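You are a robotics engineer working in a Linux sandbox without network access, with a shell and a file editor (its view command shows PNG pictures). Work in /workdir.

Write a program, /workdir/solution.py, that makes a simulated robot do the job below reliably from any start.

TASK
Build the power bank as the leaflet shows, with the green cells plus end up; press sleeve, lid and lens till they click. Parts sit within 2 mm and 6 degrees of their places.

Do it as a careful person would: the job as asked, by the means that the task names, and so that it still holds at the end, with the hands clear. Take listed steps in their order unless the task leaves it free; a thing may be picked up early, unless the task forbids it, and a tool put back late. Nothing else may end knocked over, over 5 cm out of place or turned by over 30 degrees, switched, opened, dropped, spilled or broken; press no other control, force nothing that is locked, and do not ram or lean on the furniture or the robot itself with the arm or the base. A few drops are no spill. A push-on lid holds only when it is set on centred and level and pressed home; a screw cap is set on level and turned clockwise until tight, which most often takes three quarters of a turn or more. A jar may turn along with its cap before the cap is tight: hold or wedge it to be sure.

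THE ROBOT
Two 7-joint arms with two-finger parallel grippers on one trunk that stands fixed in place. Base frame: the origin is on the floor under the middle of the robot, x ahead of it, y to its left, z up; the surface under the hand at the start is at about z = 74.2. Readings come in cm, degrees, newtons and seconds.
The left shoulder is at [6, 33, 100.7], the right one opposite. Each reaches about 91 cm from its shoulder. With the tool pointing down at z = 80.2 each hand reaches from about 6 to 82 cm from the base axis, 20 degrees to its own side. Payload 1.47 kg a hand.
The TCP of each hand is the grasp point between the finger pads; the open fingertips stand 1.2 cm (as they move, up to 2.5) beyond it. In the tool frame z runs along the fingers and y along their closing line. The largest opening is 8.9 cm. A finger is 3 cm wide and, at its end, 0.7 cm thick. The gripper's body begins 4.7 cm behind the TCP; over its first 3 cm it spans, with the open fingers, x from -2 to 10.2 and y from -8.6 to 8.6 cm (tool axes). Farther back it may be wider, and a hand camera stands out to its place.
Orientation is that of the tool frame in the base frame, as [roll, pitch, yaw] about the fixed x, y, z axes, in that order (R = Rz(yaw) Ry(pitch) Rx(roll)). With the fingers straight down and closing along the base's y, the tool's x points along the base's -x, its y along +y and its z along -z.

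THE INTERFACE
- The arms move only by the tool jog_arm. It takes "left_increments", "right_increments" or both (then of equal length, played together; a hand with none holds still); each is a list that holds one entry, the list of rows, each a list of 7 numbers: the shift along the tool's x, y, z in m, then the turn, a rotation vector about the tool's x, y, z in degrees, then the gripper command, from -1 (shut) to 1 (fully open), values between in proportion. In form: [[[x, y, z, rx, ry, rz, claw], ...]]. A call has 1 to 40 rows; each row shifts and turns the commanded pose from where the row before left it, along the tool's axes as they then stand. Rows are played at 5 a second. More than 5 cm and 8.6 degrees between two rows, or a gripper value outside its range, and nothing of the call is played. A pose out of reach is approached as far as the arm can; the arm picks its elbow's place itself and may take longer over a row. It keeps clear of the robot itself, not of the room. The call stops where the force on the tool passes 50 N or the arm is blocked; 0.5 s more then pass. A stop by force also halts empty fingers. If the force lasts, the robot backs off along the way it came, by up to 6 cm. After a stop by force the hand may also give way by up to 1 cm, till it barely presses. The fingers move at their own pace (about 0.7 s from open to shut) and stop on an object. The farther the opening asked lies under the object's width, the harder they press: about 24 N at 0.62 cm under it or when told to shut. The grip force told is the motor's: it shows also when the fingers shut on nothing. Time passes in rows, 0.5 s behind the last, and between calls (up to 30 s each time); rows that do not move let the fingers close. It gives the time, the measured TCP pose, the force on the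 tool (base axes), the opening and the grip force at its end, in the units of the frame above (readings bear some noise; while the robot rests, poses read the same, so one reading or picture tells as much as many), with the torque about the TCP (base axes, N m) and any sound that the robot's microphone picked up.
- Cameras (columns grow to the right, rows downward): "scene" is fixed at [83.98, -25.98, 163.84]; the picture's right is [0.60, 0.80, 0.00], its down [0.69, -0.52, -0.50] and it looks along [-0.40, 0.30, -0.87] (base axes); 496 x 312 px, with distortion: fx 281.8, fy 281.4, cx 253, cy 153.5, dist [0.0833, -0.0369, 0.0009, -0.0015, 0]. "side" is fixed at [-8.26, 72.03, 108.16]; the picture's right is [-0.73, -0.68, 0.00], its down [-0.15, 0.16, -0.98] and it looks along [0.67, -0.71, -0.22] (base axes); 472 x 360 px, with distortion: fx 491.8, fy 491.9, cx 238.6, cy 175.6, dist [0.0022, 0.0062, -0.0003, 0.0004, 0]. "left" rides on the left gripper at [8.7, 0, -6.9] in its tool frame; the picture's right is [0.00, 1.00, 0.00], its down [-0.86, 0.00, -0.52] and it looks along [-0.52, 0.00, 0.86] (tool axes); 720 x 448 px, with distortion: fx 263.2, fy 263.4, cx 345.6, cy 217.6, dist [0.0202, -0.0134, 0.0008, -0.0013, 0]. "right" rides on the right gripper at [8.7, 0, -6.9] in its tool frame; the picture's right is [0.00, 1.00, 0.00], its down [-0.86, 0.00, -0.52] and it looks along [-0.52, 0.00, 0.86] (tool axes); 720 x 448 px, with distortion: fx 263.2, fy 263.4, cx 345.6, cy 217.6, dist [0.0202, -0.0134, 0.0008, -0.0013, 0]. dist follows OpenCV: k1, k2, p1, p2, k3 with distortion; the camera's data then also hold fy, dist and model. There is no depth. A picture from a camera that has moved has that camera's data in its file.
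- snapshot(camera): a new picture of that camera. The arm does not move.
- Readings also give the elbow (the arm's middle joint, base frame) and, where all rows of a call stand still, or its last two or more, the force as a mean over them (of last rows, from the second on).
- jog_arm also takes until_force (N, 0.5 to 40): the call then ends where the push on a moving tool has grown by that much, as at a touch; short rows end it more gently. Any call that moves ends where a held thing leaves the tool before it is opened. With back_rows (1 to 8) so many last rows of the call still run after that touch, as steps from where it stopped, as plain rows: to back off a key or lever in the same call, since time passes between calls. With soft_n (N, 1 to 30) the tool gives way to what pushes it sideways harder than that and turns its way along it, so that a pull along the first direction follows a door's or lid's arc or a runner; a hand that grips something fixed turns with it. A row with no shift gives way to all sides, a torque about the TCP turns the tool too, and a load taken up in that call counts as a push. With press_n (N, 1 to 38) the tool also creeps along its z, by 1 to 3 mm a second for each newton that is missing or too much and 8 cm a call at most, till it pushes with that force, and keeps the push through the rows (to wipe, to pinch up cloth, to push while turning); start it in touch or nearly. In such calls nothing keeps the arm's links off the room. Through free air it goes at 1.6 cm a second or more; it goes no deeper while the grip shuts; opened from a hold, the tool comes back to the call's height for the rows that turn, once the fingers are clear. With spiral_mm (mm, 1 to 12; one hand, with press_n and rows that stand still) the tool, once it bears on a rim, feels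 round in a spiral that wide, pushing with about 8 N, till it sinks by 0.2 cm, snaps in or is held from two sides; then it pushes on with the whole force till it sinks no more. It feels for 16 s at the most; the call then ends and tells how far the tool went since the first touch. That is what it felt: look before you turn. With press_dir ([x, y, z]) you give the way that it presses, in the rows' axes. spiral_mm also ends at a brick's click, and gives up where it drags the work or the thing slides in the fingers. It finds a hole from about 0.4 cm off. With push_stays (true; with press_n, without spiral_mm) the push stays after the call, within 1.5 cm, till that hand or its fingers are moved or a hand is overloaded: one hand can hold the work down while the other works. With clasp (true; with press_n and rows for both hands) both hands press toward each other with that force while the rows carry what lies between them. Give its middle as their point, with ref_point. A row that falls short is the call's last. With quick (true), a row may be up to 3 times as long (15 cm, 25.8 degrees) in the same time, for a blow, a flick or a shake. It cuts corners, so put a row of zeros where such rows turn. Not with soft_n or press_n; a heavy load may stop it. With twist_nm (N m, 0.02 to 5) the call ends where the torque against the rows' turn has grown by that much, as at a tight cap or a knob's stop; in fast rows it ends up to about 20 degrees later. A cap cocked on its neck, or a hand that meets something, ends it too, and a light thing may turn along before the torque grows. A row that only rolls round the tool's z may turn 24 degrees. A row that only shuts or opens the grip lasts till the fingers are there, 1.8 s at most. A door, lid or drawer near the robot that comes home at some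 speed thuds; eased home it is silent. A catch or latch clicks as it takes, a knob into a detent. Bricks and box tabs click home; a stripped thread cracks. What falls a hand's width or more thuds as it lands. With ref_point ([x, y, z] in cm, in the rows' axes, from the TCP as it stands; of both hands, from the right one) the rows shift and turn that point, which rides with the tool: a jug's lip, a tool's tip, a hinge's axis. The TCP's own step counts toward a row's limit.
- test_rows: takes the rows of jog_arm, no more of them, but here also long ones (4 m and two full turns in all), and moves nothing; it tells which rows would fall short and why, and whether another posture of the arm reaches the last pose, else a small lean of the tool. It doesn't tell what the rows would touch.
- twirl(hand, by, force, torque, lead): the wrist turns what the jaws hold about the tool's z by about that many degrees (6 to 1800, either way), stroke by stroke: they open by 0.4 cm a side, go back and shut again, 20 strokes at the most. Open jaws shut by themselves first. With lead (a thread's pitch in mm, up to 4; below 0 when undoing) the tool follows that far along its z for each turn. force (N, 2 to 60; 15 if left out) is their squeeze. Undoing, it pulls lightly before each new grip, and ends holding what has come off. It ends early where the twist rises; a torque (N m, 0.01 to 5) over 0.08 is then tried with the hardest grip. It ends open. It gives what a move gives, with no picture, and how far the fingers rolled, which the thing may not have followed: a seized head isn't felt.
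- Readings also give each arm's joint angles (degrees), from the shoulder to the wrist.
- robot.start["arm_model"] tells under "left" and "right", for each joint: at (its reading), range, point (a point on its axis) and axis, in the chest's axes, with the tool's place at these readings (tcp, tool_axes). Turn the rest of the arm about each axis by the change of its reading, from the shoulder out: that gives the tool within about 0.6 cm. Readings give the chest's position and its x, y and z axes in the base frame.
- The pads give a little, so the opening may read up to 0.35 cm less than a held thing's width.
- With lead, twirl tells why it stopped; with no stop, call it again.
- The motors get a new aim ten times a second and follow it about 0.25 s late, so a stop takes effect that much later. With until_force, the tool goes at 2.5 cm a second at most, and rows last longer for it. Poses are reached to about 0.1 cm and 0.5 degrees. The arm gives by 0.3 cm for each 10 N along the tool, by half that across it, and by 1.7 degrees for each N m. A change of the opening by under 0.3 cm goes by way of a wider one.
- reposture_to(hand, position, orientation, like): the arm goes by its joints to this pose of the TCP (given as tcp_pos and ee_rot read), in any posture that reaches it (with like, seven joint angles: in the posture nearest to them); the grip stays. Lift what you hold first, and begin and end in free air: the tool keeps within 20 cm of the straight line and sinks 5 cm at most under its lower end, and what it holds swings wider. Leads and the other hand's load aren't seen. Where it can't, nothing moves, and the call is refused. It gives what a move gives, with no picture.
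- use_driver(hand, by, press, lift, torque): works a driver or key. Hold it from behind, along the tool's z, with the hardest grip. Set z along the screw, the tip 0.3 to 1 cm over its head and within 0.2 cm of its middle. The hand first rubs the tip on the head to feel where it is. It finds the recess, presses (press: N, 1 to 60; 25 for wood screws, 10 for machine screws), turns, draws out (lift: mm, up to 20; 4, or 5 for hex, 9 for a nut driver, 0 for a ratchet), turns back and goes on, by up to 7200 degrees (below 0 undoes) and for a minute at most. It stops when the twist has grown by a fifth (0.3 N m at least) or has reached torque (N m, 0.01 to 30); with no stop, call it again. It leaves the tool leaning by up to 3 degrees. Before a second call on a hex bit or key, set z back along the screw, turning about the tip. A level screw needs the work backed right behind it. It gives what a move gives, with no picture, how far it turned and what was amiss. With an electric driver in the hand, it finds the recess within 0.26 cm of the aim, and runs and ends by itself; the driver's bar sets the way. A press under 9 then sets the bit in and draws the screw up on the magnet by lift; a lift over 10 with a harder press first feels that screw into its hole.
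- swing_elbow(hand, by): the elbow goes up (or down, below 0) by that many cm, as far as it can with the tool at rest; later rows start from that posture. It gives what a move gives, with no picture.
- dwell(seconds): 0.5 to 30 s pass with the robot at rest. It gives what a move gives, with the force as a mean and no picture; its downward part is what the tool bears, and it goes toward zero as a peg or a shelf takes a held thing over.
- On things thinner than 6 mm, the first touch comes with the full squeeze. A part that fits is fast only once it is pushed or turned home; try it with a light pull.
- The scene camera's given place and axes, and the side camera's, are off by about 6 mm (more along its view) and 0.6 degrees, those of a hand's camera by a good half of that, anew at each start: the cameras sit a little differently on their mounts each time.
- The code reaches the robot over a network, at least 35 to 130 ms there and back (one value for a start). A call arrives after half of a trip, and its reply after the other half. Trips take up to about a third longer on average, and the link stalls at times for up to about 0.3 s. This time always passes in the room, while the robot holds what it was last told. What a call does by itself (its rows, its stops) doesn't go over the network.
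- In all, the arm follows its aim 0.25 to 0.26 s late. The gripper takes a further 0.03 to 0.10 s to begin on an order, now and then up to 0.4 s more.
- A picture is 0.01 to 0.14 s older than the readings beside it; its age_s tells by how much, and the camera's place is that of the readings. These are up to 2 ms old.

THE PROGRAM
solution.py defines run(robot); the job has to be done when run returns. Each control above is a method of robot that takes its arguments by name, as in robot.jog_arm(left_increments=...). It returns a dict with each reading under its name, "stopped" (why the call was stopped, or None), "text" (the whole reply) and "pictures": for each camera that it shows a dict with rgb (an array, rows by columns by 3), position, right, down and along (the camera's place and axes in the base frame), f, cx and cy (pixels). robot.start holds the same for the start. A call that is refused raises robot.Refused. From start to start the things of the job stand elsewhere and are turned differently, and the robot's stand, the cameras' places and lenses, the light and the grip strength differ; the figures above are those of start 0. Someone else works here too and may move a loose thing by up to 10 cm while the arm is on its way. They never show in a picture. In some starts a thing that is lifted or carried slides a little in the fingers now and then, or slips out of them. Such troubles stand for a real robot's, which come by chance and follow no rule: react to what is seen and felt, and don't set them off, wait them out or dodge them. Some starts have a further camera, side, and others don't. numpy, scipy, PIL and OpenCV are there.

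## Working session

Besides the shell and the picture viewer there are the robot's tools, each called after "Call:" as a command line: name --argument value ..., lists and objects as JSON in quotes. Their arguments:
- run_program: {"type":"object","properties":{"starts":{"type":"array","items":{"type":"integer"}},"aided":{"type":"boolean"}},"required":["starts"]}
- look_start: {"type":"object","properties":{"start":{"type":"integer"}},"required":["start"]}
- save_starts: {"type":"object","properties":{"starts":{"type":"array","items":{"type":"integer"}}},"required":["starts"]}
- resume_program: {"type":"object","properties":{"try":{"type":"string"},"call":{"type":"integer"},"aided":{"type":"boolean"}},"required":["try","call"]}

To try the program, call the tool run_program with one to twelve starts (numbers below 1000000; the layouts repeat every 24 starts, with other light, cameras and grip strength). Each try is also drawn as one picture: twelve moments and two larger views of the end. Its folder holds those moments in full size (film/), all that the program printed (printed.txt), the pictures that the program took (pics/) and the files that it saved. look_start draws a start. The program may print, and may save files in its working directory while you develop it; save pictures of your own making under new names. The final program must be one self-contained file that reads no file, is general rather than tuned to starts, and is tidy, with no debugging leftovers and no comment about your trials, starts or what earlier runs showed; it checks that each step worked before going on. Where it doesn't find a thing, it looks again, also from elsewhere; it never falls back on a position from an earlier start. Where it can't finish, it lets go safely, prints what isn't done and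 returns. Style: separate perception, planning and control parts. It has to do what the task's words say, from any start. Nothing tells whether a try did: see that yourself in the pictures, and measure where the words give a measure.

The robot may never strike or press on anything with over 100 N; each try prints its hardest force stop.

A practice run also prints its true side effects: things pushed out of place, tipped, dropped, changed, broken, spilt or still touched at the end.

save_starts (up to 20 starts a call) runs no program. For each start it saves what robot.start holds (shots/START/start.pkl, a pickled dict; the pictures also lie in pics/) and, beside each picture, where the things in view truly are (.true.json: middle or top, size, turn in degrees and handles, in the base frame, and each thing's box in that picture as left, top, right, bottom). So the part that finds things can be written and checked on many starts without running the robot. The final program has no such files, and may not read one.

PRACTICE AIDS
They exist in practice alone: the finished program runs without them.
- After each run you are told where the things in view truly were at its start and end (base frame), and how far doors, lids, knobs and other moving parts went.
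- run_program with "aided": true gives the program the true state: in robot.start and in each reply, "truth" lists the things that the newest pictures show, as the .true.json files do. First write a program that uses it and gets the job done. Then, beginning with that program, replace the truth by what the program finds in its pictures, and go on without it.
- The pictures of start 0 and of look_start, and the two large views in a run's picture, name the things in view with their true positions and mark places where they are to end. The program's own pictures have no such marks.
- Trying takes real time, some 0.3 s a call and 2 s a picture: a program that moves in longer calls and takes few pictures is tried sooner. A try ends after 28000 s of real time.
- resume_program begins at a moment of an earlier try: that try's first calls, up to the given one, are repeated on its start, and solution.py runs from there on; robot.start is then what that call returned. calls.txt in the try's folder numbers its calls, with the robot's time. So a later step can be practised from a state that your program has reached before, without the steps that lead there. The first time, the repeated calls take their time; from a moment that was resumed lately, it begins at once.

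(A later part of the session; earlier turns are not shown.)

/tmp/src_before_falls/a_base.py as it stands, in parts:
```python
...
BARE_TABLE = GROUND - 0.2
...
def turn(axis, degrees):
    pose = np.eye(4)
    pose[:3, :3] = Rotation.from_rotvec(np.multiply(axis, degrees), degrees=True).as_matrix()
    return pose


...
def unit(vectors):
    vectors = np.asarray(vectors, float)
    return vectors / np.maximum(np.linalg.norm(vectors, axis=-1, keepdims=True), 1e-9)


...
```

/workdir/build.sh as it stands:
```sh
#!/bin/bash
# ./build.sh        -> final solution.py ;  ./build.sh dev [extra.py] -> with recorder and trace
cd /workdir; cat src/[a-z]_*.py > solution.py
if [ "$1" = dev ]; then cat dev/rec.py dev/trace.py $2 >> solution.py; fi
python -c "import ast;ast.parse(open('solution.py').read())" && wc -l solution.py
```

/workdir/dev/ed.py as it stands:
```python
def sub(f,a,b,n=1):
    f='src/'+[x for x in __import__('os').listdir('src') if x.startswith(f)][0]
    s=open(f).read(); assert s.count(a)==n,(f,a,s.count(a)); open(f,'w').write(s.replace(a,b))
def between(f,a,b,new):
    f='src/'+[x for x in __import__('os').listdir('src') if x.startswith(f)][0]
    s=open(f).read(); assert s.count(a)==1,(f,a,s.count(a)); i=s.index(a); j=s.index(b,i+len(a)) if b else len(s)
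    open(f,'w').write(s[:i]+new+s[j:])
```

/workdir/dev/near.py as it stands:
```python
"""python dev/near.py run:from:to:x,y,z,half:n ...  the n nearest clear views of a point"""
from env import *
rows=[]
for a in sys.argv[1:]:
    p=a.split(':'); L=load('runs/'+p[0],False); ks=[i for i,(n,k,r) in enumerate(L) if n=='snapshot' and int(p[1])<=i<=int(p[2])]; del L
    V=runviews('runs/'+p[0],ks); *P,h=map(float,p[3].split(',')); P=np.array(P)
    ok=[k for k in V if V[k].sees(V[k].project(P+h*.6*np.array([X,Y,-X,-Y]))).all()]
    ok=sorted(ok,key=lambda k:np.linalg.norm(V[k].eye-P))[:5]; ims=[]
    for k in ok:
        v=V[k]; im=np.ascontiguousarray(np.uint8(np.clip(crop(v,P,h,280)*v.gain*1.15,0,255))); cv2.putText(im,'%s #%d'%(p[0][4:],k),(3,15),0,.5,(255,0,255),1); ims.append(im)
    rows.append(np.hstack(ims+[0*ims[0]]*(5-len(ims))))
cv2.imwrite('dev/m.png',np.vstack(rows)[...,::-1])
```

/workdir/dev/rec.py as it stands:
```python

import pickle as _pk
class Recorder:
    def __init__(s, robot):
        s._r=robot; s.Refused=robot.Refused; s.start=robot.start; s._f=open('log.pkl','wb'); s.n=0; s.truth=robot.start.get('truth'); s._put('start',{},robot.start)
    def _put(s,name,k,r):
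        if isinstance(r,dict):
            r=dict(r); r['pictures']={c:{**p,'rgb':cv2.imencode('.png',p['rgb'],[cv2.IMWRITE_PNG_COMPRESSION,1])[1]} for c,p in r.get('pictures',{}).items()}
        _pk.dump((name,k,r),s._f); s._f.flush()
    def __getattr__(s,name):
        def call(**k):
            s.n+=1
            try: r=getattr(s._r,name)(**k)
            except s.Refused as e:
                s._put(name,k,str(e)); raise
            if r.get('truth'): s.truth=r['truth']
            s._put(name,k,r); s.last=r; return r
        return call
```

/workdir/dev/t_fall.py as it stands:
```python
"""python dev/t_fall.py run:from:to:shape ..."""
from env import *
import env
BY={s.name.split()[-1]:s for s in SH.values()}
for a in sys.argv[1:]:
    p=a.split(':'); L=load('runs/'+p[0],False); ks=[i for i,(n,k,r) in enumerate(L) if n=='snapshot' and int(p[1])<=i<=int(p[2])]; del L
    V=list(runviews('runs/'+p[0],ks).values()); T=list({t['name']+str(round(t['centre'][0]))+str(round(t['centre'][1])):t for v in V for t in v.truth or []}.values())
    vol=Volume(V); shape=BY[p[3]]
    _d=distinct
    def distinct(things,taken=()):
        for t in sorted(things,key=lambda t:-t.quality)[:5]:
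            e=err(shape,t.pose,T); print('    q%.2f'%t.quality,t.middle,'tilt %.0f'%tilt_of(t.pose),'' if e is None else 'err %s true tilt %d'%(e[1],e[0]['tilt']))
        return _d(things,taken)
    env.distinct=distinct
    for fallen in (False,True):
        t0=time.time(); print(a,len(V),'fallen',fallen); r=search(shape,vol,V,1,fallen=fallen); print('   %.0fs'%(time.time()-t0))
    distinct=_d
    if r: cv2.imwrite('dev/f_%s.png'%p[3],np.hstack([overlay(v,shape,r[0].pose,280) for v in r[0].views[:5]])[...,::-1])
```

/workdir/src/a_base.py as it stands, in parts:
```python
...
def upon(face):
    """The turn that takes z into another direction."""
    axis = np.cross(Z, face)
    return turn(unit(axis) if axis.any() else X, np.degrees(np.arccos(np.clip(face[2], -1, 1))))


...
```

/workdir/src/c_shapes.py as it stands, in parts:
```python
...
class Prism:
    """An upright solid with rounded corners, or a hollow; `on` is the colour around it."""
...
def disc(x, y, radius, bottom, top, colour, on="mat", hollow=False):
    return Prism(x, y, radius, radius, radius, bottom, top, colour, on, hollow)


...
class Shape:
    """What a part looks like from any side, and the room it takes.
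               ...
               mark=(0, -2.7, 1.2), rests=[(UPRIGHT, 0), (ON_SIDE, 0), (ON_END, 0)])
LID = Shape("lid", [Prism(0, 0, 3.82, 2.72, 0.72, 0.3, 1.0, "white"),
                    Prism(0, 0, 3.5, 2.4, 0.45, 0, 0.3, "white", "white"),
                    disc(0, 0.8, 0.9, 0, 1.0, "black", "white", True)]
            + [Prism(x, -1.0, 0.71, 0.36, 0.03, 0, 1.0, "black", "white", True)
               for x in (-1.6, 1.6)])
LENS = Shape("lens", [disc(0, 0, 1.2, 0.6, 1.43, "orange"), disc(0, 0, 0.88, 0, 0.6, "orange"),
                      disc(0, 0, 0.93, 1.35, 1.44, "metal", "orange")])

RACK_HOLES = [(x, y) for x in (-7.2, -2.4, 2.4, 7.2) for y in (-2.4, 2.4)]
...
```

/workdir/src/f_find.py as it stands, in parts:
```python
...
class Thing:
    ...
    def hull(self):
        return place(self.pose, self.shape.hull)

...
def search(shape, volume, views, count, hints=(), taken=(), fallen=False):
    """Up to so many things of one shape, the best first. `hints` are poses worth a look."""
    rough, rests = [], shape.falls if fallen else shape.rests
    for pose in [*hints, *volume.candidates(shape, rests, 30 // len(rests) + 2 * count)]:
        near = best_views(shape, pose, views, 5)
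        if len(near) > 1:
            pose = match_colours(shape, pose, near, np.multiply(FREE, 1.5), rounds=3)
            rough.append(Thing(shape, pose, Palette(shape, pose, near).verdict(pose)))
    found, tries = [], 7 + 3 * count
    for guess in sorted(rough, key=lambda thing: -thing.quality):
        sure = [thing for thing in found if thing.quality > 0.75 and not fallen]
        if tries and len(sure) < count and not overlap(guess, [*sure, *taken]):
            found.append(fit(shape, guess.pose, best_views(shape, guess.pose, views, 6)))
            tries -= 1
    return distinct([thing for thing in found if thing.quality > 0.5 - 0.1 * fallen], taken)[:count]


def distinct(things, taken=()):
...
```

```bash
cd /workdir && for r in runs/031_start7 runs/031_start14; do echo == $r; grep -E "MOVE [^g]|TROUBLE [^r]|ODD|TUMB|READ|HEARD|PRESS|SITS [^g]|END" $r/trace.txt | sed -E 's/cell[0-9.]+ ?//g; s/ cpu.*//; s/missing \[\] //; s/\] [a-z]+0\..*/]/' | awk '!/ODD/ || !/t0\.[0-9]\/0$/ || /ODD lid/' | cut -c1-120; done
```

```text
== runs/031_start7
#62 READ 20 built 0 doubt []
#62 MOVE lid right (58.6,-12.2,76.8 y-96 t55) ~ (56.1,-12.5,81.3 y-60 t55) c6.7 o6.8
#93 TROUBLE the lid does not show where it should be
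#155 READ 20 built 0 doubt []
#155   ODD lid q0.86 [ 55.94 -12.53  74.43] err[ 0.04 -0.03 -0.27] y180.0 t0.2/180
#155 MOVE lens right (46.7,-3.7,77.0 y75 t55) ~ (57.9,-22.3,77.2 y-30 t35) c6.4 o3.7
#182 MOVE lens right (57.9,-22.4,77.2 y-30 t35) ~ (59.7,-21.6,77.0 y90 t55) c5.8 o3.7
#209 MOVE sleeve right (61.4,-36.1,80.2 y48 t25) ~ (65.8,-13.4,77.7 y-150 t65) c5.6 o8.9
#234 MOVE sleeve right (66.0,-13.4,77.7 y-150 t65) ~ (67.7,-13.2,80.1 y90 t25) c5.3 o8.9
#259 MOVE foot right (44.7,16.9,77.5 y-31 t35) ~ (43.7,12.2,77.3 y-90 t55) c9.1 o8.4
#289 MOVE foot left (43.8,11.7,78.9 y-90 t65) ~ (43.7,15.7,77.4 y-90 t25) c5.8 o8.4
#317 TUMBLED
#381 READ 20 built 0 doubt []
#381   ODD lid q0.86 [ 55.94 -12.53  74.43] err[ 0.04 -0.03 -0.27] y-180.0 t0.1/180
#381   ODD lens q0.94 [ 59.7  -23.46  74.92] err[ 0.   -0.06  0.02]
#381 MOVE foot left (43.6,13.6,78.4 y180 t0) ~ (48.7,-1.3,78.4 y-90 t0) c0.2 o6.1
#618 MOVE cap right (41.3,-20.6,76.6 y153 t0) > (48.4,-1.3,83.1 y-92 t0) c0.0 o6.1
#626 TROUBLE the cap does not show where it should be
#689 READ 20 built 7 doubt []
#689   ODD lid q0.87 [ 55.93 -12.53  74.43] err[ 0.03 -0.03 -0.27] y180.0 t0.1/180
#689   ODD lens q0.94 [ 59.69 -23.47  74.92] err[-0.01 -0.07  0.02]
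#689 MOVE cap right (46.8,-20.6,76.6 y-29 t0) > (48.4,-1.3,83.2 y-92 t0) c0.0 o6.1
#727   SITS cap q0.97 [ 0.01  0.04 -0.06] err[ 0.06 -0.07 -0.04]
#727 MOVE board right (45.5,-12.1,77.5 y-10 t0) > (47.4,-1.3,85.2 y-92 t0) c0.0 o1.6
#764   SITS board q0.86 [0.05 0.03 0.03] err[-0.03 -0.1   0.11]
#764 MOVE sleeve right (67.8,-12.4,81.3 y180 t0) > (48.4,-1.3,82.0 y-92 t0) c0.0 o6.8
#794   HEARD snap
#802   SITS sleeve q0.92 [-0.07  0.07  0.03] err[ 0.04 -0.1   0.02]
#802 MOVE lid right (55.9,-12.5,76.5 y120 t0) > (48.5,-1.3,85.0 y88 t0) c0.0 o6.8
#836 PRESS lid
#864 TROUBLE the lid does not click home
#926 READ 20 built 10 doubt ['lid']
#926   ODD lid q0.85 [49.26 -1.23 83.46] err[-0.04 -0.03  0.06] y-0.5 t174.1/173
#926   ODD lens q0.94 [ 59.71 -23.45  74.92] err[ 0.01 -0.05  0.02]
#939 READ 24 built 10 doubt ['lid']
#939   ODD lid q0.86 [49.23 -1.25 83.12] err[-0.07 -0.05 -0.28] y179.5 t6.5/173
#939   ODD lens q0.94 [ 59.71 -23.45  74.92] err[ 0.01 -0.05  0.02]
#939 MOVE lid right (49.5,-1.3,85.1 y-92 t7) > (49.6,-1.2,84.7 y-91 t8) c1.3 o6.8
#956 TROUBLE the bank does not show where it should be
#1023 READ 20 built 10 doubt []
#1023   ODD lid q0.82 [ 50.59 -15.37  74.45] err[-0.01 -0.07 -0.25] y179.6 t0.3/180
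#1023   ODD lens q0.93 [ 59.7  -23.45  74.92] err[-0.   -0.05  0.02]
#1023 MOVE lid right (50.6,-15.4,76.0 y59 t0) > (48.2,-1.5,84.4 y-1 t0) c2.0 o8.9
#1062 PRESS lid
#1088 TROUBLE the lid does not click home
#1151 READ 20 built 10 doubt ['lid']
#1151   ODD lid q0.77 [46.79 -0.35 83.28] err[ 0.09 -0.05 -0.22] y179.8 t16.6/164
#1151   ODD lens q0.94 [ 59.7  -23.47  74.92] err[ 0.   -0.07  0.02]
#1164 READ 24 built 10 doubt ['lid']
#1164   ODD lid q0.79 [46.71 -0.4  83.58] err[ 0.01 -0.1   0.08] y-0.2 t164.1/164
#1164   ODD lens q0.94 [ 59.7  -23.47  74.92] err[ 0.   -0.07  0.02]
#1164 MOVE lid right (47.2,-0.5,85.8 y177 t39) ~ (51.8,-17.3,77.1 y-60 t55) c6.6 o8.9
#1251 READ 20 built 10 doubt []
#1251   ODD lid q0.93 [ 51.29 -16.53  74.72] err[-0.01 -0.03  0.02]
#1251   ODD lens q0.94 [ 59.71 -23.46  74.93] err[ 0.01 -0.06  0.03]
#1251 MOVE lid right (51.3,-16.5,76.2 y120 t0) > (48.4,-1.0,84.5 y179 t0) c2.0 o8.9
#1278   HEARD snap
#1286   SITS lid q0.85 [-0.02  0.07  0.07] err[-0.01 -0.06  0.11] y-0.4 t0.2/0
#1286 MOVE lens right (59.7,-23.5,77.4 y-157 t0) > (49.2,-1.1,86.0 y-26 t0) c0.6 o3.7
#1314   HEARD snap
#1322   SITS lens q0.98 [ 0.05 -0.06  0.02] err[ 0.04 -0.12 -0.02]
== runs/031_start14
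#62 READ 20 built 0 doubt ['board']
#62   ODD board q0.84 [ 48.95 -33.18  75.01] err[ 0.05 -0.08 -0.09] y-0.2 t5.8/7
#75 READ 24 built 0 doubt ['board']
#75   ODD board q0.84 [ 48.95 -33.16  75.05] err[ 0.05 -0.06 -0.05] y-0.4 t6.5/7
#75 MOVE lid right (58.4,-19.1,76.8 y179 t55) ~ (57.1,-21.5,81.3 y-60 t55) c8.0 o6.8
#105 TROUBLE the lid does not show where it should be
#167 READ 20 built 0 doubt ['board']
#167   ODD board q0.83 [ 48.97 -33.17  75.06] err[ 0.07 -0.07 -0.04] y-0.2 t6.3/7
#167   ODD lid q0.91 [ 57.   -21.38  74.49] err[ 0.   -0.08 -0.21] y-179.6 t0.2/180
#180 READ 24 built 0 doubt ['board', 'lid']
#180   ODD board q0.84 [ 48.96 -33.17  75.05] err[ 0.06 -0.07 -0.05] y-0.3 t6.7/7
#180   ODD lid q0.82 [ 57.01 -21.38  74.75] err[ 0.01 -0.08  0.05]
#180 MOVE lens right (55.5,-15.1,77.0 y-107 t55) ~ (50.8,-13.3,77.2 y-180 t35) c5.6 o3.7
#209 MOVE lens right (50.7,-11.4,77.2 y179 t35) ~ (48.7,-15.1,77.0 y-90 t55) c6.0 o3.7
#236 MOVE sleeve left (41.7,-2.5,78.0 y-132 t65) ~ (65.7,-11.4,78.5 y-60 t25) c7.2 o8.9
#265 MOVE sleeve right (64.7,-9.4,79.2 y120 t55) ~ (65.7,-13.7,80.2 y90 t35) c6.2 o8.9
#285   HEARD thud
#285 TROUBLE the sleeve has left the fingers
#286 MOVE foot right (54.4,-3.4,77.4 y-119 t25) ~ (42.4,-1.6,77.8 y150 t65) c5.0 o8.4
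#309 MOVE foot right (41.8,-1.4,77.8 y151 t65) ~ (43.7,-3.3,77.4 y90 t25) c5.3 o8.4
#337 TUMBLED
#399 READ 20 built 0 doubt ['board', 'sleeve', 'lens']
#399   ODD board q0.83 [ 48.97 -33.17  75.05] err[ 0.07 -0.07 -0.05] y-0.2 t5.6/7
#399   ODD sleeve q0.86 [ 65.81 -19.69  76.92] err[ 0.01 -0.09  0.02] y-0.0 t90.2/90
#399   ODD lid q0.91 [ 57.02 -21.4   74.47] err[ 0.02 -0.1  -0.23] y-179.6 t0.3/180
#399   ODD lens q0.85 [ 48.58 -13.2   75.11] err[-0.02 -0.    0.21]
#436 READ 32 built 0 doubt ['board', 'sleeve']
#436   ODD board q0.83 [ 48.96 -33.16  75.08] err[ 0.06 -0.06 -0.02] y-0.3 t6.3/7
#436   ODD foot q0.90 [43.57 -2.21 75.97] err[-0.03 -0.01 -0.03]
#436   ODD sleeve q0.85 [ 65.84 -19.69  76.93] err[ 0.04 -0.09  0.03]
#436   ODD lid q0.76 [ 57.02 -21.41  74.44] err[ 0.02 -0.11 -0.26] y-179.7 t0.3/180
#436   ODD lens q0.92 [ 48.61 -13.22  74.94] err[ 0.01 -0.02  0.04]
#436 MOVE foot right (43.6,-2.2,78.4 y-180 t0) ~ (43.7,-2.3,78.4 y-90 t0) c0.0 o6.1
#660 MOVE cap right (72.4,-28.7,76.6 y84 t0) > (43.5,-2.5,83.1 y-90 t0) c0.0 o6.1
#696   SITS cap q0.95 [-0.   -0.01 -0.01] err[-0.01 -0.06 -0.06] y-0.0 t0.4/0
#696 MOVE board right (50.0,-34.0,77.7 y50 t6) > (42.5,-2.6,85.1 y-90 t0) c0.0 o1.6
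#727   SITS board q0.83 [ 0.01  0.01 -0.01] err[ 0.   -0.05  0.01]
#727 MOVE sleeve right (65.6,-21.8,77.7 y-97 t66) ~ (58.7,-6.5,80.1 y-90 t25) c5.3 o8.9
#813 READ 20 built 9 doubt []
#813   ODD lid q0.92 [ 57.01 -21.4   74.49] err[ 0.01 -0.1  -0.21] y-179.6 t0.2/180
#813   ODD lens q0.86 [ 48.63 -13.21  74.93] err[ 0.03 -0.01  0.03]
#813 MOVE sleeve right (58.7,-7.4,81.2 y180 t0) > (43.4,-2.5,82.0 y-90 t1) c0.0 o6.8
#841   HEARD snap
#849   SITS sleeve q0.94 [0.03 0.15 0.01] err[ 0.06 -0.04 -0.04]
#849 MOVE lid right (57.0,-21.4,76.5 y-61 t0) > (43.6,-2.5,84.9 y-90 t1) c0.0 o6.8
#884 PRESS lid
#889 TROUBLE the bank does not show where it should be
#951 READ 20 built 10 doubt []
#951   ODD lid q0.77 [43.58 -2.43 82.85] err[-0.02 -0.03 -0.35] y-179.9 t0.2/180
#951   ODD lens q0.88 [ 48.61 -13.2   74.93] err[0.01 0.   0.03]
#951 PRESS lid
#982   SITS lid q0.71 [-0.   -0.05  0.04] err[ 0.03 -0.07 -0.28] y-180.0 t0.4/180
#982 MOVE lens right (48.6,-13.2,77.4 y-22 t0) > (44.4,-2.5,86.0 y2 t1) c0.0 o3.7
#1017 PRESS lens
#1043 TROUBLE the lens does not click home
#1105 READ 20 built 11 doubt []
#1105   ODD lens q0.84 [44.5  -2.35 83.13] err[-0.   -0.05 -0.07]
#1105 PRESS lens
#1130 TROUBLE the lens does not click home
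#1192 READ 20 built 11 doubt []
#1192   ODD lens q0.80 [44.84 -2.02 83.14] err[-0.06 -0.02 -0.06]
#1192 PRESS lens
#1219 TROUBLE the lens does not click home
#1281 READ 20 built 11 doubt []
#1281   ODD lens q0.81 [44.66 -2.06 83.12] err[-0.04 -0.06 -0.08]
#1281 PRESS lens
#1307 TROUBLE the lens does not click home
#1369 READ 20 built 11 doubt []
#1369   ODD lens q0.82 [44.91 -1.78 83.12] err[ 0.01  0.02 -0.08]
#1369 PRESS lens
#1396 TROUBLE the lens does not click home
#1458 READ 20 built 11 doubt []
#1458   ODD lens q0.82 [45.03 -1.8  83.14] err[ 0.03 -0.   -0.06]
#1458 PRESS lens
#1486 TROUBLE the lens does not click home
#1548 READ 20 built 11 doubt []
#1548   ODD lens q0.81 [44.97 -1.73 83.13] err[-0.03 -0.03 -0.07]
#1548 PRESS lens
#1572 TROUBLE the lens does not click home
```

```bash
cd /workdir && python dev/near.py 031_start7:94:160:55.9,-12.5,74.7,5.5 031_start14:106:181:57,-21.4,74.7,5.5 031_start14:1:62:61.9,-19.1,74.7,5.5
```

```text
(no output)
```

View /workdir/dev/m.png

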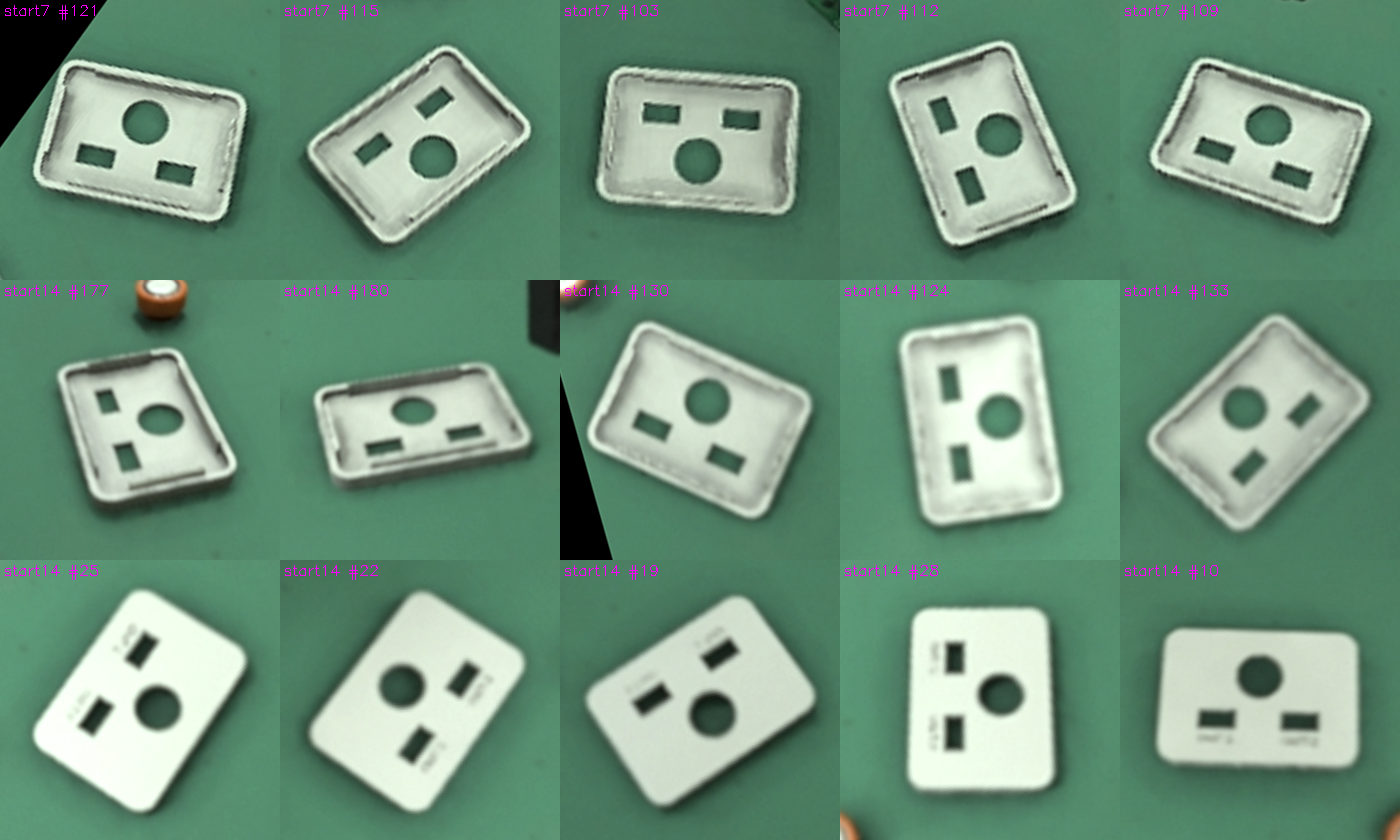

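```bash
cd /workdir && python - <<'EOF'
import sys; sys.path.insert(0,'dev')
from ed import *
sub('a','''    axis = np.cross(Z, face)
    return turn(unit(axis) if axis.any() else X, np.degrees(np.arccos(np.clip(face[2], -1, 1))))
''','''    axis = np.cross(Z, face) + 1e-8 * X
    return turn(unit(axis), np.degrees(np.arccos(np.clip(face[2], -1, 1))))
''')
sub('c','''                    disc(0, 0.8, 0.9, 0, 1.0, "black", "white", True)]
            + [Prism(x, -1.0, 0.71, 0.36, 0.03, 0, 1.0, "black", "white", True)
''','''                    Prism(0, 0, 3.38, 2.28, 0.4, 0, 0.7, "white", "white", True),
                    disc(0, 0.8, 0.9, 0.78, 1.0, "black", "white", True)]
            + [Prism(x, -1.0, 0.71, 0.36, 0.03, 0.78, 1.0, "black", "white", True)
''')
EOF
sed -i 's/\[:5\]:$/[:4]:/' dev/t_fall.py
python dev/t_fall.py 031_start7:94:155:lid 031_start14:106:167:lid 031_start14:106:180:lid 031_start14:1:62:lid  > /tmp/a.txt & python dev/t_fall.py 031_start7:1:62:lid 031_start7:866:939:lid 031_start14:890:951:lid 031_start7:1090:1164:lid > /tmp/b.txt; wait; cat /tmp/a.txt /tmp/b.txt | uniq
```

```text
031_start7:94:155:lid 20 fallen False
    q0.86 [ 55.94 -12.53  74.43] tilt 0 err [ 0.04 -0.03 -0.27] true tilt 180
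   1s
031_start7:94:155:lid 20 fallen True
    q0.91 [ 55.93 -12.52  74.74] tilt 180 err [ 0.03 -0.02  0.04] true tilt 180
   7s
031_start14:106:167:lid 20 fallen False
    q0.91 [ 57.   -21.38  74.49] tilt 0 err [ 0.   -0.08 -0.21] true tilt 180
   1s
031_start14:106:167:lid 20 fallen True
    q0.94 [ 57.01 -21.38  74.77] tilt 180 err [ 0.01 -0.08  0.07] true tilt 180
   7s
031_start14:106:180:lid 24 fallen False
    q0.86 [ 57.   -21.38  74.48] tilt 0 err [ 0.   -0.08 -0.22] true tilt 180
   1s
031_start14:106:180:lid 24 fallen True
    q0.93 [ 57.01 -21.37  74.83] tilt 180 err [ 0.01 -0.07  0.13] true tilt 180
    q0.92 [ 57.01 -21.37  74.77] tilt 180 err [ 0.01 -0.07  0.07] true tilt 180
   7s
031_start14:1:62:lid 20 fallen False
    q0.96 [ 61.93 -19.12  74.71] tilt 0 err [ 0.03 -0.02  0.01] true tilt 0
   1s
031_start14:1:62:lid 20 fallen True
    q0.97 [ 61.93 -19.13  75.23] tilt 180 err [ 0.03 -0.03  0.53] true tilt 0
    q0.97 [ 61.93 -19.13  75.24] tilt 180 err [ 0.03 -0.03  0.54] true tilt 0
    q0.97 [ 61.93 -19.13  75.23] tilt 180 err [ 0.03 -0.03  0.53] true tilt 0
   7s
031_start7:1:62:lid 20 fallen False
    q0.94 [58.92 -8.66 74.7 ] tilt 0 err [ 0.02 -0.06  0.  ] true tilt 0
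   1s
031_start7:1:62:lid 20 fallen True
    q0.94 [58.92 -8.66 74.7 ] tilt 0 err [ 0.02 -0.06  0.  ] true tilt 0
   8s
031_start7:866:939:lid 24 fallen False
    q0.66 [54.38 43.63 74.05] tilt 22 err [ 5.08 44.83 -9.35] true tilt 173
    q0.64 [48.38 50.14 74.44] tilt 20 err [-0.92 51.34 -8.96] true tilt 173
    q0.64 [51.78 43.57 74.16] tilt 22 err [ 2.48 44.77 -9.24] true tilt 173
    q0.63 [60.56 50.1  74.48] tilt 20 err [11.26 51.3  -8.92] true tilt 173
   2s
031_start7:866:939:lid 24 fallen True
    q0.95 [49.27 -1.26 83.44] tilt 173 err [-0.03 -0.06  0.04] true tilt 173
    q0.84 [49.24 -1.26 82.85] tilt 0 err [-0.06 -0.06 -0.55] true tilt 173
   7s
031_start14:890:951:lid 20 fallen False
    q0.70 [58.62 50.3  74.2 ] tilt 20 err [15.02 52.7  -9.  ] true tilt 180
    q0.70 [54.32 43.68 73.91] tilt 22 err [10.72 46.08 -9.29] true tilt 180
    q0.68 [57.2  43.7  73.82] tilt 21 err [13.6  46.1  -9.38] true tilt 180
    q0.67 [53.52 50.33 74.17] tilt 20 err [ 9.92 52.73 -9.03] true tilt 180
   1s
031_start14:890:951:lid 20 fallen True
    q0.89 [43.53 -2.44 83.23] tilt 180 err [-0.07 -0.04  0.03] true tilt 180
    q0.76 [43.59 -2.44 82.83] tilt 0 err [-0.01 -0.04 -0.37] true tilt 180
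    q0.75 [43.6  -2.44 82.82] tilt 0 err [-0.   -0.04 -0.38] true tilt 180
   6s
031_start7:1090:1164:lid 24 fallen False
    q0.68 [54.36 43.71 73.93] tilt 22 err [ 7.66 44.01 -9.57] true tilt 164
    q0.67 [58.65 50.18 74.43] tilt 20 err [11.95 50.48 -9.07] true tilt 164
    q0.64 [48.36 50.2  74.4 ] tilt 20 err [ 1.66 50.5  -9.1 ] true tilt 164
    q0.64 [48.76 43.69 74.  ] tilt 19 err [ 2.06 43.99 -9.5 ] true tilt 164
   2s
031_start7:1090:1164:lid 24 fallen True
    q0.92 [46.7  -0.41 83.59] tilt 164 err [ 0.   -0.11  0.09] true tilt 164
    q0.75 [46.82 -0.41 83.04] tilt 15 err [ 0.12 -0.11 -0.46] true tilt 164
    q0.74 [46.81 -0.41 83.08] tilt 16 err [ 0.11 -0.11 -0.42] true tilt 164
    q0.68 [58.63 50.3  74.67] tilt 160 err [11.93 50.6  -8.83] true tilt 164
   6s
```

```bash
cd /workdir && python - <<'EOF'
import sys; sys.path.insert(0,'dev')
from ed import *
between('c','LID = Shape(','LENS = Shape(','''LID = Shape("lid", [Prism(0, 0, 3.82, 2.72, 0.72, 0.3, 1.0, "white"),
                    Prism(0, 0, 3.52, 2.42, 0.45, 0.3, 0.7, "grey", "white", True),
                    disc(0, 0.8, 0.9, 0.78, 1.0, "black", "white", True)]
            + [prism for sign in (-1, 1) for prism in (
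                Prism(1.6 * sign, -1.0, 0.71, 0.36, 0.03, 0.78, 1.0, "black", "white", True),
                Prism(3.44 * sign, 0, 0.07, 1.4, 0.03, 0, 0.8, "white", "white"),
                Prism(0, 2.34 * sign, 2.1, 0.07, 0.03, 0, 0.8, "white", "white"))])
''')
sub('f','''    return distinct([thing for thing in found if thing.quality > 0.5 - 0.1 * fallen], taken)[:count]
''','''    return distinct([thing for thing in found if thing.quality > 0.5 - 0.1 * fallen
                     and thing.hull[:, 2].min() > BARE_TABLE - 0.45], taken)[:count]
''')
EOF
python dev/t_fall.py 031_start7:94:155:lid 031_start14:106:167:lid 031_start14:106:180:lid 031_start14:1:62:lid 028_start24:1:62:lid 028_start25:1:62:lid > /tmp/a.txt & python dev/t_fall.py 031_start7:1:62:lid 031_start7:866:939:lid 031_start14:890:951:lid 031_start7:1090:1164:lid 028_start26:1:62:lid 028_start27:1:62:lid > /tmp/b.txt; wait; cat /tmp/a.txt /tmp/b.txt | grep -v "^   [0-9]*s" | uniq
```

```text
031_start7:94:155:lid 20 fallen False
    q0.86 [ 55.94 -12.53  74.43] tilt 0 err [ 0.04 -0.03 -0.27] true tilt 180
031_start7:94:155:lid 20 fallen True
    q0.92 [ 55.93 -12.52  74.74] tilt 180 err [ 0.03 -0.02  0.04] true tilt 180
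031_start14:106:167:lid 20 fallen False
    q0.91 [ 57.   -21.38  74.49] tilt 0 err [ 0.   -0.08 -0.21] true tilt 180
031_start14:106:167:lid 20 fallen True
    q0.94 [ 57.01 -21.38  74.77] tilt 180 err [ 0.01 -0.08  0.07] true tilt 180
031_start14:106:180:lid 24 fallen False
    q0.86 [ 57.   -21.38  74.48] tilt 0 err [ 0.   -0.08 -0.22] true tilt 180
031_start14:106:180:lid 24 fallen True
    q0.92 [ 57.01 -21.37  74.76] tilt 180 err [ 0.01 -0.07  0.06] true tilt 180
031_start14:1:62:lid 20 fallen False
    q0.96 [ 61.93 -19.12  74.71] tilt 0 err [ 0.03 -0.02  0.01] true tilt 0
031_start14:1:62:lid 20 fallen True
    q0.96 [ 61.93 -19.12  74.71] tilt 0 err [ 0.03 -0.02  0.01] true tilt 0
028_start24:1:62:lid 20 fallen False
    q0.96 [ 65.49 -19.31  74.69] tilt 0 
028_start24:1:62:lid 20 fallen True
    q0.96 [ 65.49 -19.31  74.69] tilt 0 
028_start25:1:62:lid 20 fallen False
    q0.91 [66.92  3.37 74.7 ] tilt 0 
028_start25:1:62:lid 20 fallen True
    q0.91 [66.92  3.37 74.7 ] tilt 0 
    q0.80 [66.9   3.35 75.37] tilt 175 
031_start7:1:62:lid 20 fallen False
    q0.94 [58.92 -8.66 74.7 ] tilt 0 err [ 0.02 -0.06  0.  ] true tilt 0
031_start7:1:62:lid 20 fallen True
    q0.94 [58.92 -8.66 74.7 ] tilt 0 err [ 0.02 -0.06  0.  ] true tilt 0
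031_start7:866:939:lid 24 fallen False
031_start7:866:939:lid 24 fallen True
    q0.94 [49.27 -1.26 83.43] tilt 173 err [-0.03 -0.06  0.03] true tilt 173
    q0.84 [49.24 -1.26 82.85] tilt 0 err [-0.06 -0.06 -0.55] true tilt 173
031_start14:890:951:lid 20 fallen False
031_start14:890:951:lid 20 fallen True
    q0.89 [43.53 -2.44 83.23] tilt 180 err [-0.07 -0.04  0.03] true tilt 180
    q0.76 [43.58 -2.43 82.84] tilt 0 err [-0.02 -0.03 -0.36] true tilt 180
    q0.75 [43.59 -2.44 82.82] tilt 0 err [-0.01 -0.04 -0.38] true tilt 180
031_start7:1090:1164:lid 24 fallen False
031_start7:1090:1164:lid 24 fallen True
    q0.92 [46.71 -0.41 83.58] tilt 164 err [ 0.01 -0.11  0.08] true tilt 164
    q0.74 [46.81 -0.41 83.09] tilt 16 err [ 0.11 -0.11 -0.41] true tilt 164
    q0.74 [46.82 -0.4  83.07] tilt 15 err [ 0.12 -0.1  -0.43] true tilt 164
    q0.67 [ 48.64 -29.91  74.67] tilt 5 err [  1.94 -29.61  -8.83] true tilt 164
028_start26:1:62:lid 20 fallen False
    q0.87 [ 35.25 -28.6   74.66] tilt 0 
028_start26:1:62:lid 20 fallen True
    q0.74 [ 35.24 -28.59  75.34] tilt 174 
    q0.61 [ 43.69 -29.7   75.01] tilt 180 
028_start27:1:62:lid 20 fallen False
    q0.89 [ 75.29 -12.17  74.73] tilt 0 
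028_start27:1:62:lid 20 fallen True
    q0.89 [ 75.29 -12.17  74.73] tilt 0 
```

```bash
cd /workdir && sed -i 's/^WHICH = .*/WHICH = [LID, LENS, SLEEVE, FOOT, BOARD]/' dev/x_tumble.py && ./build.sh dev dev/x_tumble.py && tail -1 runs/031_start7/trace.txt; cat > dev/f.sh <<'EOF'
#!/bin/bash
# account of the fallen parts in runs
for r in "$@"; do echo == $r; grep -E "MOVE [^g].* ~|TROUBLE [^r]|ODD|TUMB|DROP|NO OV|READ.*missing \['|HEARD (pop|thud)|PRESS|NOTSITS|END" $r/trace.txt | sed -E 's/cell[0-9.]+ ?//g; s/ cpu.*//; s/\] [a-z]+0\..*/]/; s/err\[[^]]*\] //; s/ o[0-9.]+$//' | awk '/ODD/{k=$3; v=$NF; sub(/.*\//,"",v); e=$NF; sub(/\/.*/,"",e); sub(/t/,"",e); v=v" "int(e/20+.5); if(last[k]==v || (last[k]=="" && v=="0 0"))next; last[k]=v} {print}' | cut -c1-110; done
EOF
chmod +x dev/f.sh
```

```text
2509 solution.py
#1322   SITS lens q0.98 [ 0.05 -0.06  0.02] err[ 0.04 -0.12 -0.02] y0.0 t0.0/0
```

Call:
run_program --starts '[10,16]' --aided true

```text
start 10: the program ran to its end; ended at 4698 s after 2612 calls; force stops 2, the hardest at 50 N; side effects: none; picture: runs/032_start10/film.png
truly, at the start (base frame, cm): power bank foot middle [45.7, -0.5, 76.0], turned -11.0 degrees; green cell middle [44.2, 31.5, 77.4], turned -59.0 degrees; green cell middle [44.1, 18.6, 77.4], turned 143.0 degrees; green cell middle [61.0, -7.1, 77.4], turned 37.0 degrees; green cell middle [67.1, 29.1, 77.4], turned 165.0 degrees; green cell middle [67.2, 18.1, 77.4], turned -7.0 degrees; green cell middle [58.9, 3.9, 77.4], turned -52.0 degrees; yellow contact cap middle [70.1, -6.8, 74.9], turned -129.0 degrees; green charger board middle [39.7, -12.0, 74.8], turned 107.0 degrees; blue sleeve middle [69.2, 10.8, 78.0], turned -147.0 degrees; white top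 lid middle [59.0, -25.2, 74.7], turned -145.0 degrees; orange torch lens middle [50.2, -12.2, 74.9], turned 69.0 degrees; rusty cell middle [54.1, 23.1, 77.9], turned -90.0 degrees; rusty cell middle [58.9, 27.9, 77.9], turned -90.0 degrees; cell rack middle [56.5, 25.5, 75.3], turned -90.0 degrees; cross screwdriver middle [54.5, 45.0, 75.5], turned 0.0 degrees
truly, at the end (base frame, cm): power bank foot middle [50.1, -3.2, 76.0], turned -93.0 degrees; green cell middle [49.1, -3.2, 78.2], turned 94.0 degrees; green cell middle [51.1, -5.5, 78.2], turned -78.0 degrees; green cell middle [51.3, -1.2, 78.2], turned 163.0 degrees; green cell middle [48.9, -5.4, 78.2], turned 143.0 degrees; green cell middle [49.1, -1.1, 78.2], turned 131.0 degrees; green cell middle [51.3, -3.3, 78.2], turned 102.0 degrees; yellow contact cap middle [50.1, -3.3, 81.4], turned 87.0 degrees; green charger board middle [50.1, -3.3, 82.4], turned -93.0 degrees; blue sleeve middle [50.1, -3.2, 78.9], turned -93.0 degrees; white top lid middle [47.7, 9.8, 76.9], turned -90.0 degrees; orange torch lens middle [58.2, -15.4, 75.4], turned -128.0 degrees; cross screwdriver middle [54.5, 45.0, 75.5], turned 0.0 degrees; rusty cell middle [54.1, 23.1, 77.9], turned -90.0 degrees; parts stand middle [48.9, -19.8, 74.8], turned -94.0 degrees; rusty cell middle [58.9, 27.9, 77.9], turned -90.0 degrees
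the lid does not show where it should be
the fingers did not close on the lens as they should
the fingers did not get down round the foot
the fingers did not get down round the board
Looking again, as the foot has left the fingers.
Looking again, as the green cell has left the fingers.
Looking again, as the green cell has left the fingers.
Looking again, as the board has left the fingers.
Looking again, as the fingers did not close on the lid as they should.
Looking again, as the fingers did not close on the lid as they should.
Looking again, as the fingers did not close on the lid as they should.
Looking again, as the fingers did not close on the lid as they should.
Looking again, as the fingers did not close on the lid as they should.
Looking again, as the fingers did not close on the lid as they should.
Looking again, as the fingers did not close on the lid as they should.
Not built in: lid, lens.

start 16: the program ran to its end; ended at 4207 s after 2384 calls; force stops 0; side effects: none; picture: runs/032_start16/film.png
truly, at the start (base frame, cm): power bank foot middle [46.8, 5.5, 76.0], turned -11.0 degrees; green cell middle [46.8, 35.4, 77.4], turned 116.0 degrees; green cell middle [41.8, 31.1, 77.4], turned -21.0 degrees; green cell middle [40.2, 23.6, 77.4], turned 70.0 degrees; green cell middle [62.5, 32.2, 77.4], turned 145.0 degrees; green cell middle [58.3, 13.6, 77.4], turned 163.0 degrees; green cell middle [70.6, -0.9, 77.4], turned -14.0 degrees; yellow contact cap middle [61.8, -28.2, 74.8], turned 36.0 degrees; green charger board middle [48.0, -26.5, 75.4], turned 27.0 degrees; blue sleeve middle [68.0, 10.3, 78.0], turned -158.0 degrees; white top lid middle [57.7, -11.2, 74.7], turned 63.0 degrees; orange torch lens middle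 [52.8, -2.8, 74.9], turned -156.0 degrees; rusty cell middle [47.4, 22.4, 77.9], turned -95.0 degrees; parts stand middle [45.8, -23.1, 74.8], turned -73.0 degrees; rusty cell middle [52.6, 26.8, 77.9], turned -95.0 degrees; cell rack middle [50.0, 24.6, 75.3], turned -95.0 degrees
truly, at the end (base frame, cm): power bank foot middle [45.7, -0.3, 76.0], turned -87.0 degrees; green cell middle [44.5, 1.9, 78.2], turned 48.0 degrees; green cell middle [46.9, -2.4, 78.2], turned 130.0 degrees; green cell middle [46.8, -0.2, 78.2], turned -131.0 degrees; green cell middle [44.6, -0.3, 78.2], turned -94.0 degrees; green cell middle [46.7, 2.0, 78.2], turned -42.0 degrees; green cell middle [44.7, -2.5, 78.2], turned 54.0 degrees; yellow contact cap middle [45.7, -0.3, 81.4], turned -87.0 degrees; green charger board middle [45.7, -0.2, 82.4], turned -87.0 degrees; blue sleeve middle [45.7, -0.3, 78.9], turned -87.0 degrees; white top lid middle [45.7, -0.3, 82.9], turned -87.0 degrees; orange torch lens middle [46.5, -0.2, 83.6], turned 109.0 degrees; cross screwdriver middle [49.5, 45.0, 75.5], turned 0.0 degrees; rusty cell middle [52.6, 26.8, 77.9], turned -95.0 degrees; rusty cell middle [47.4, 22.4, 77.9], turned -95.0 degrees; parts stand middle [45.8, -23.1, 74.8], turned -73.0 degrees
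the lid does not show where it should be
the fingers did not close on the lens as they should
the fingers did not close on the board as they should
Looking again, as the foot has left the fingers.
Looking again, as the green cell has left the fingers.
Looking again, as the green cell has left the fingers.
Looking again, as the sleeve has left the fingers.
The power bank is built.
```

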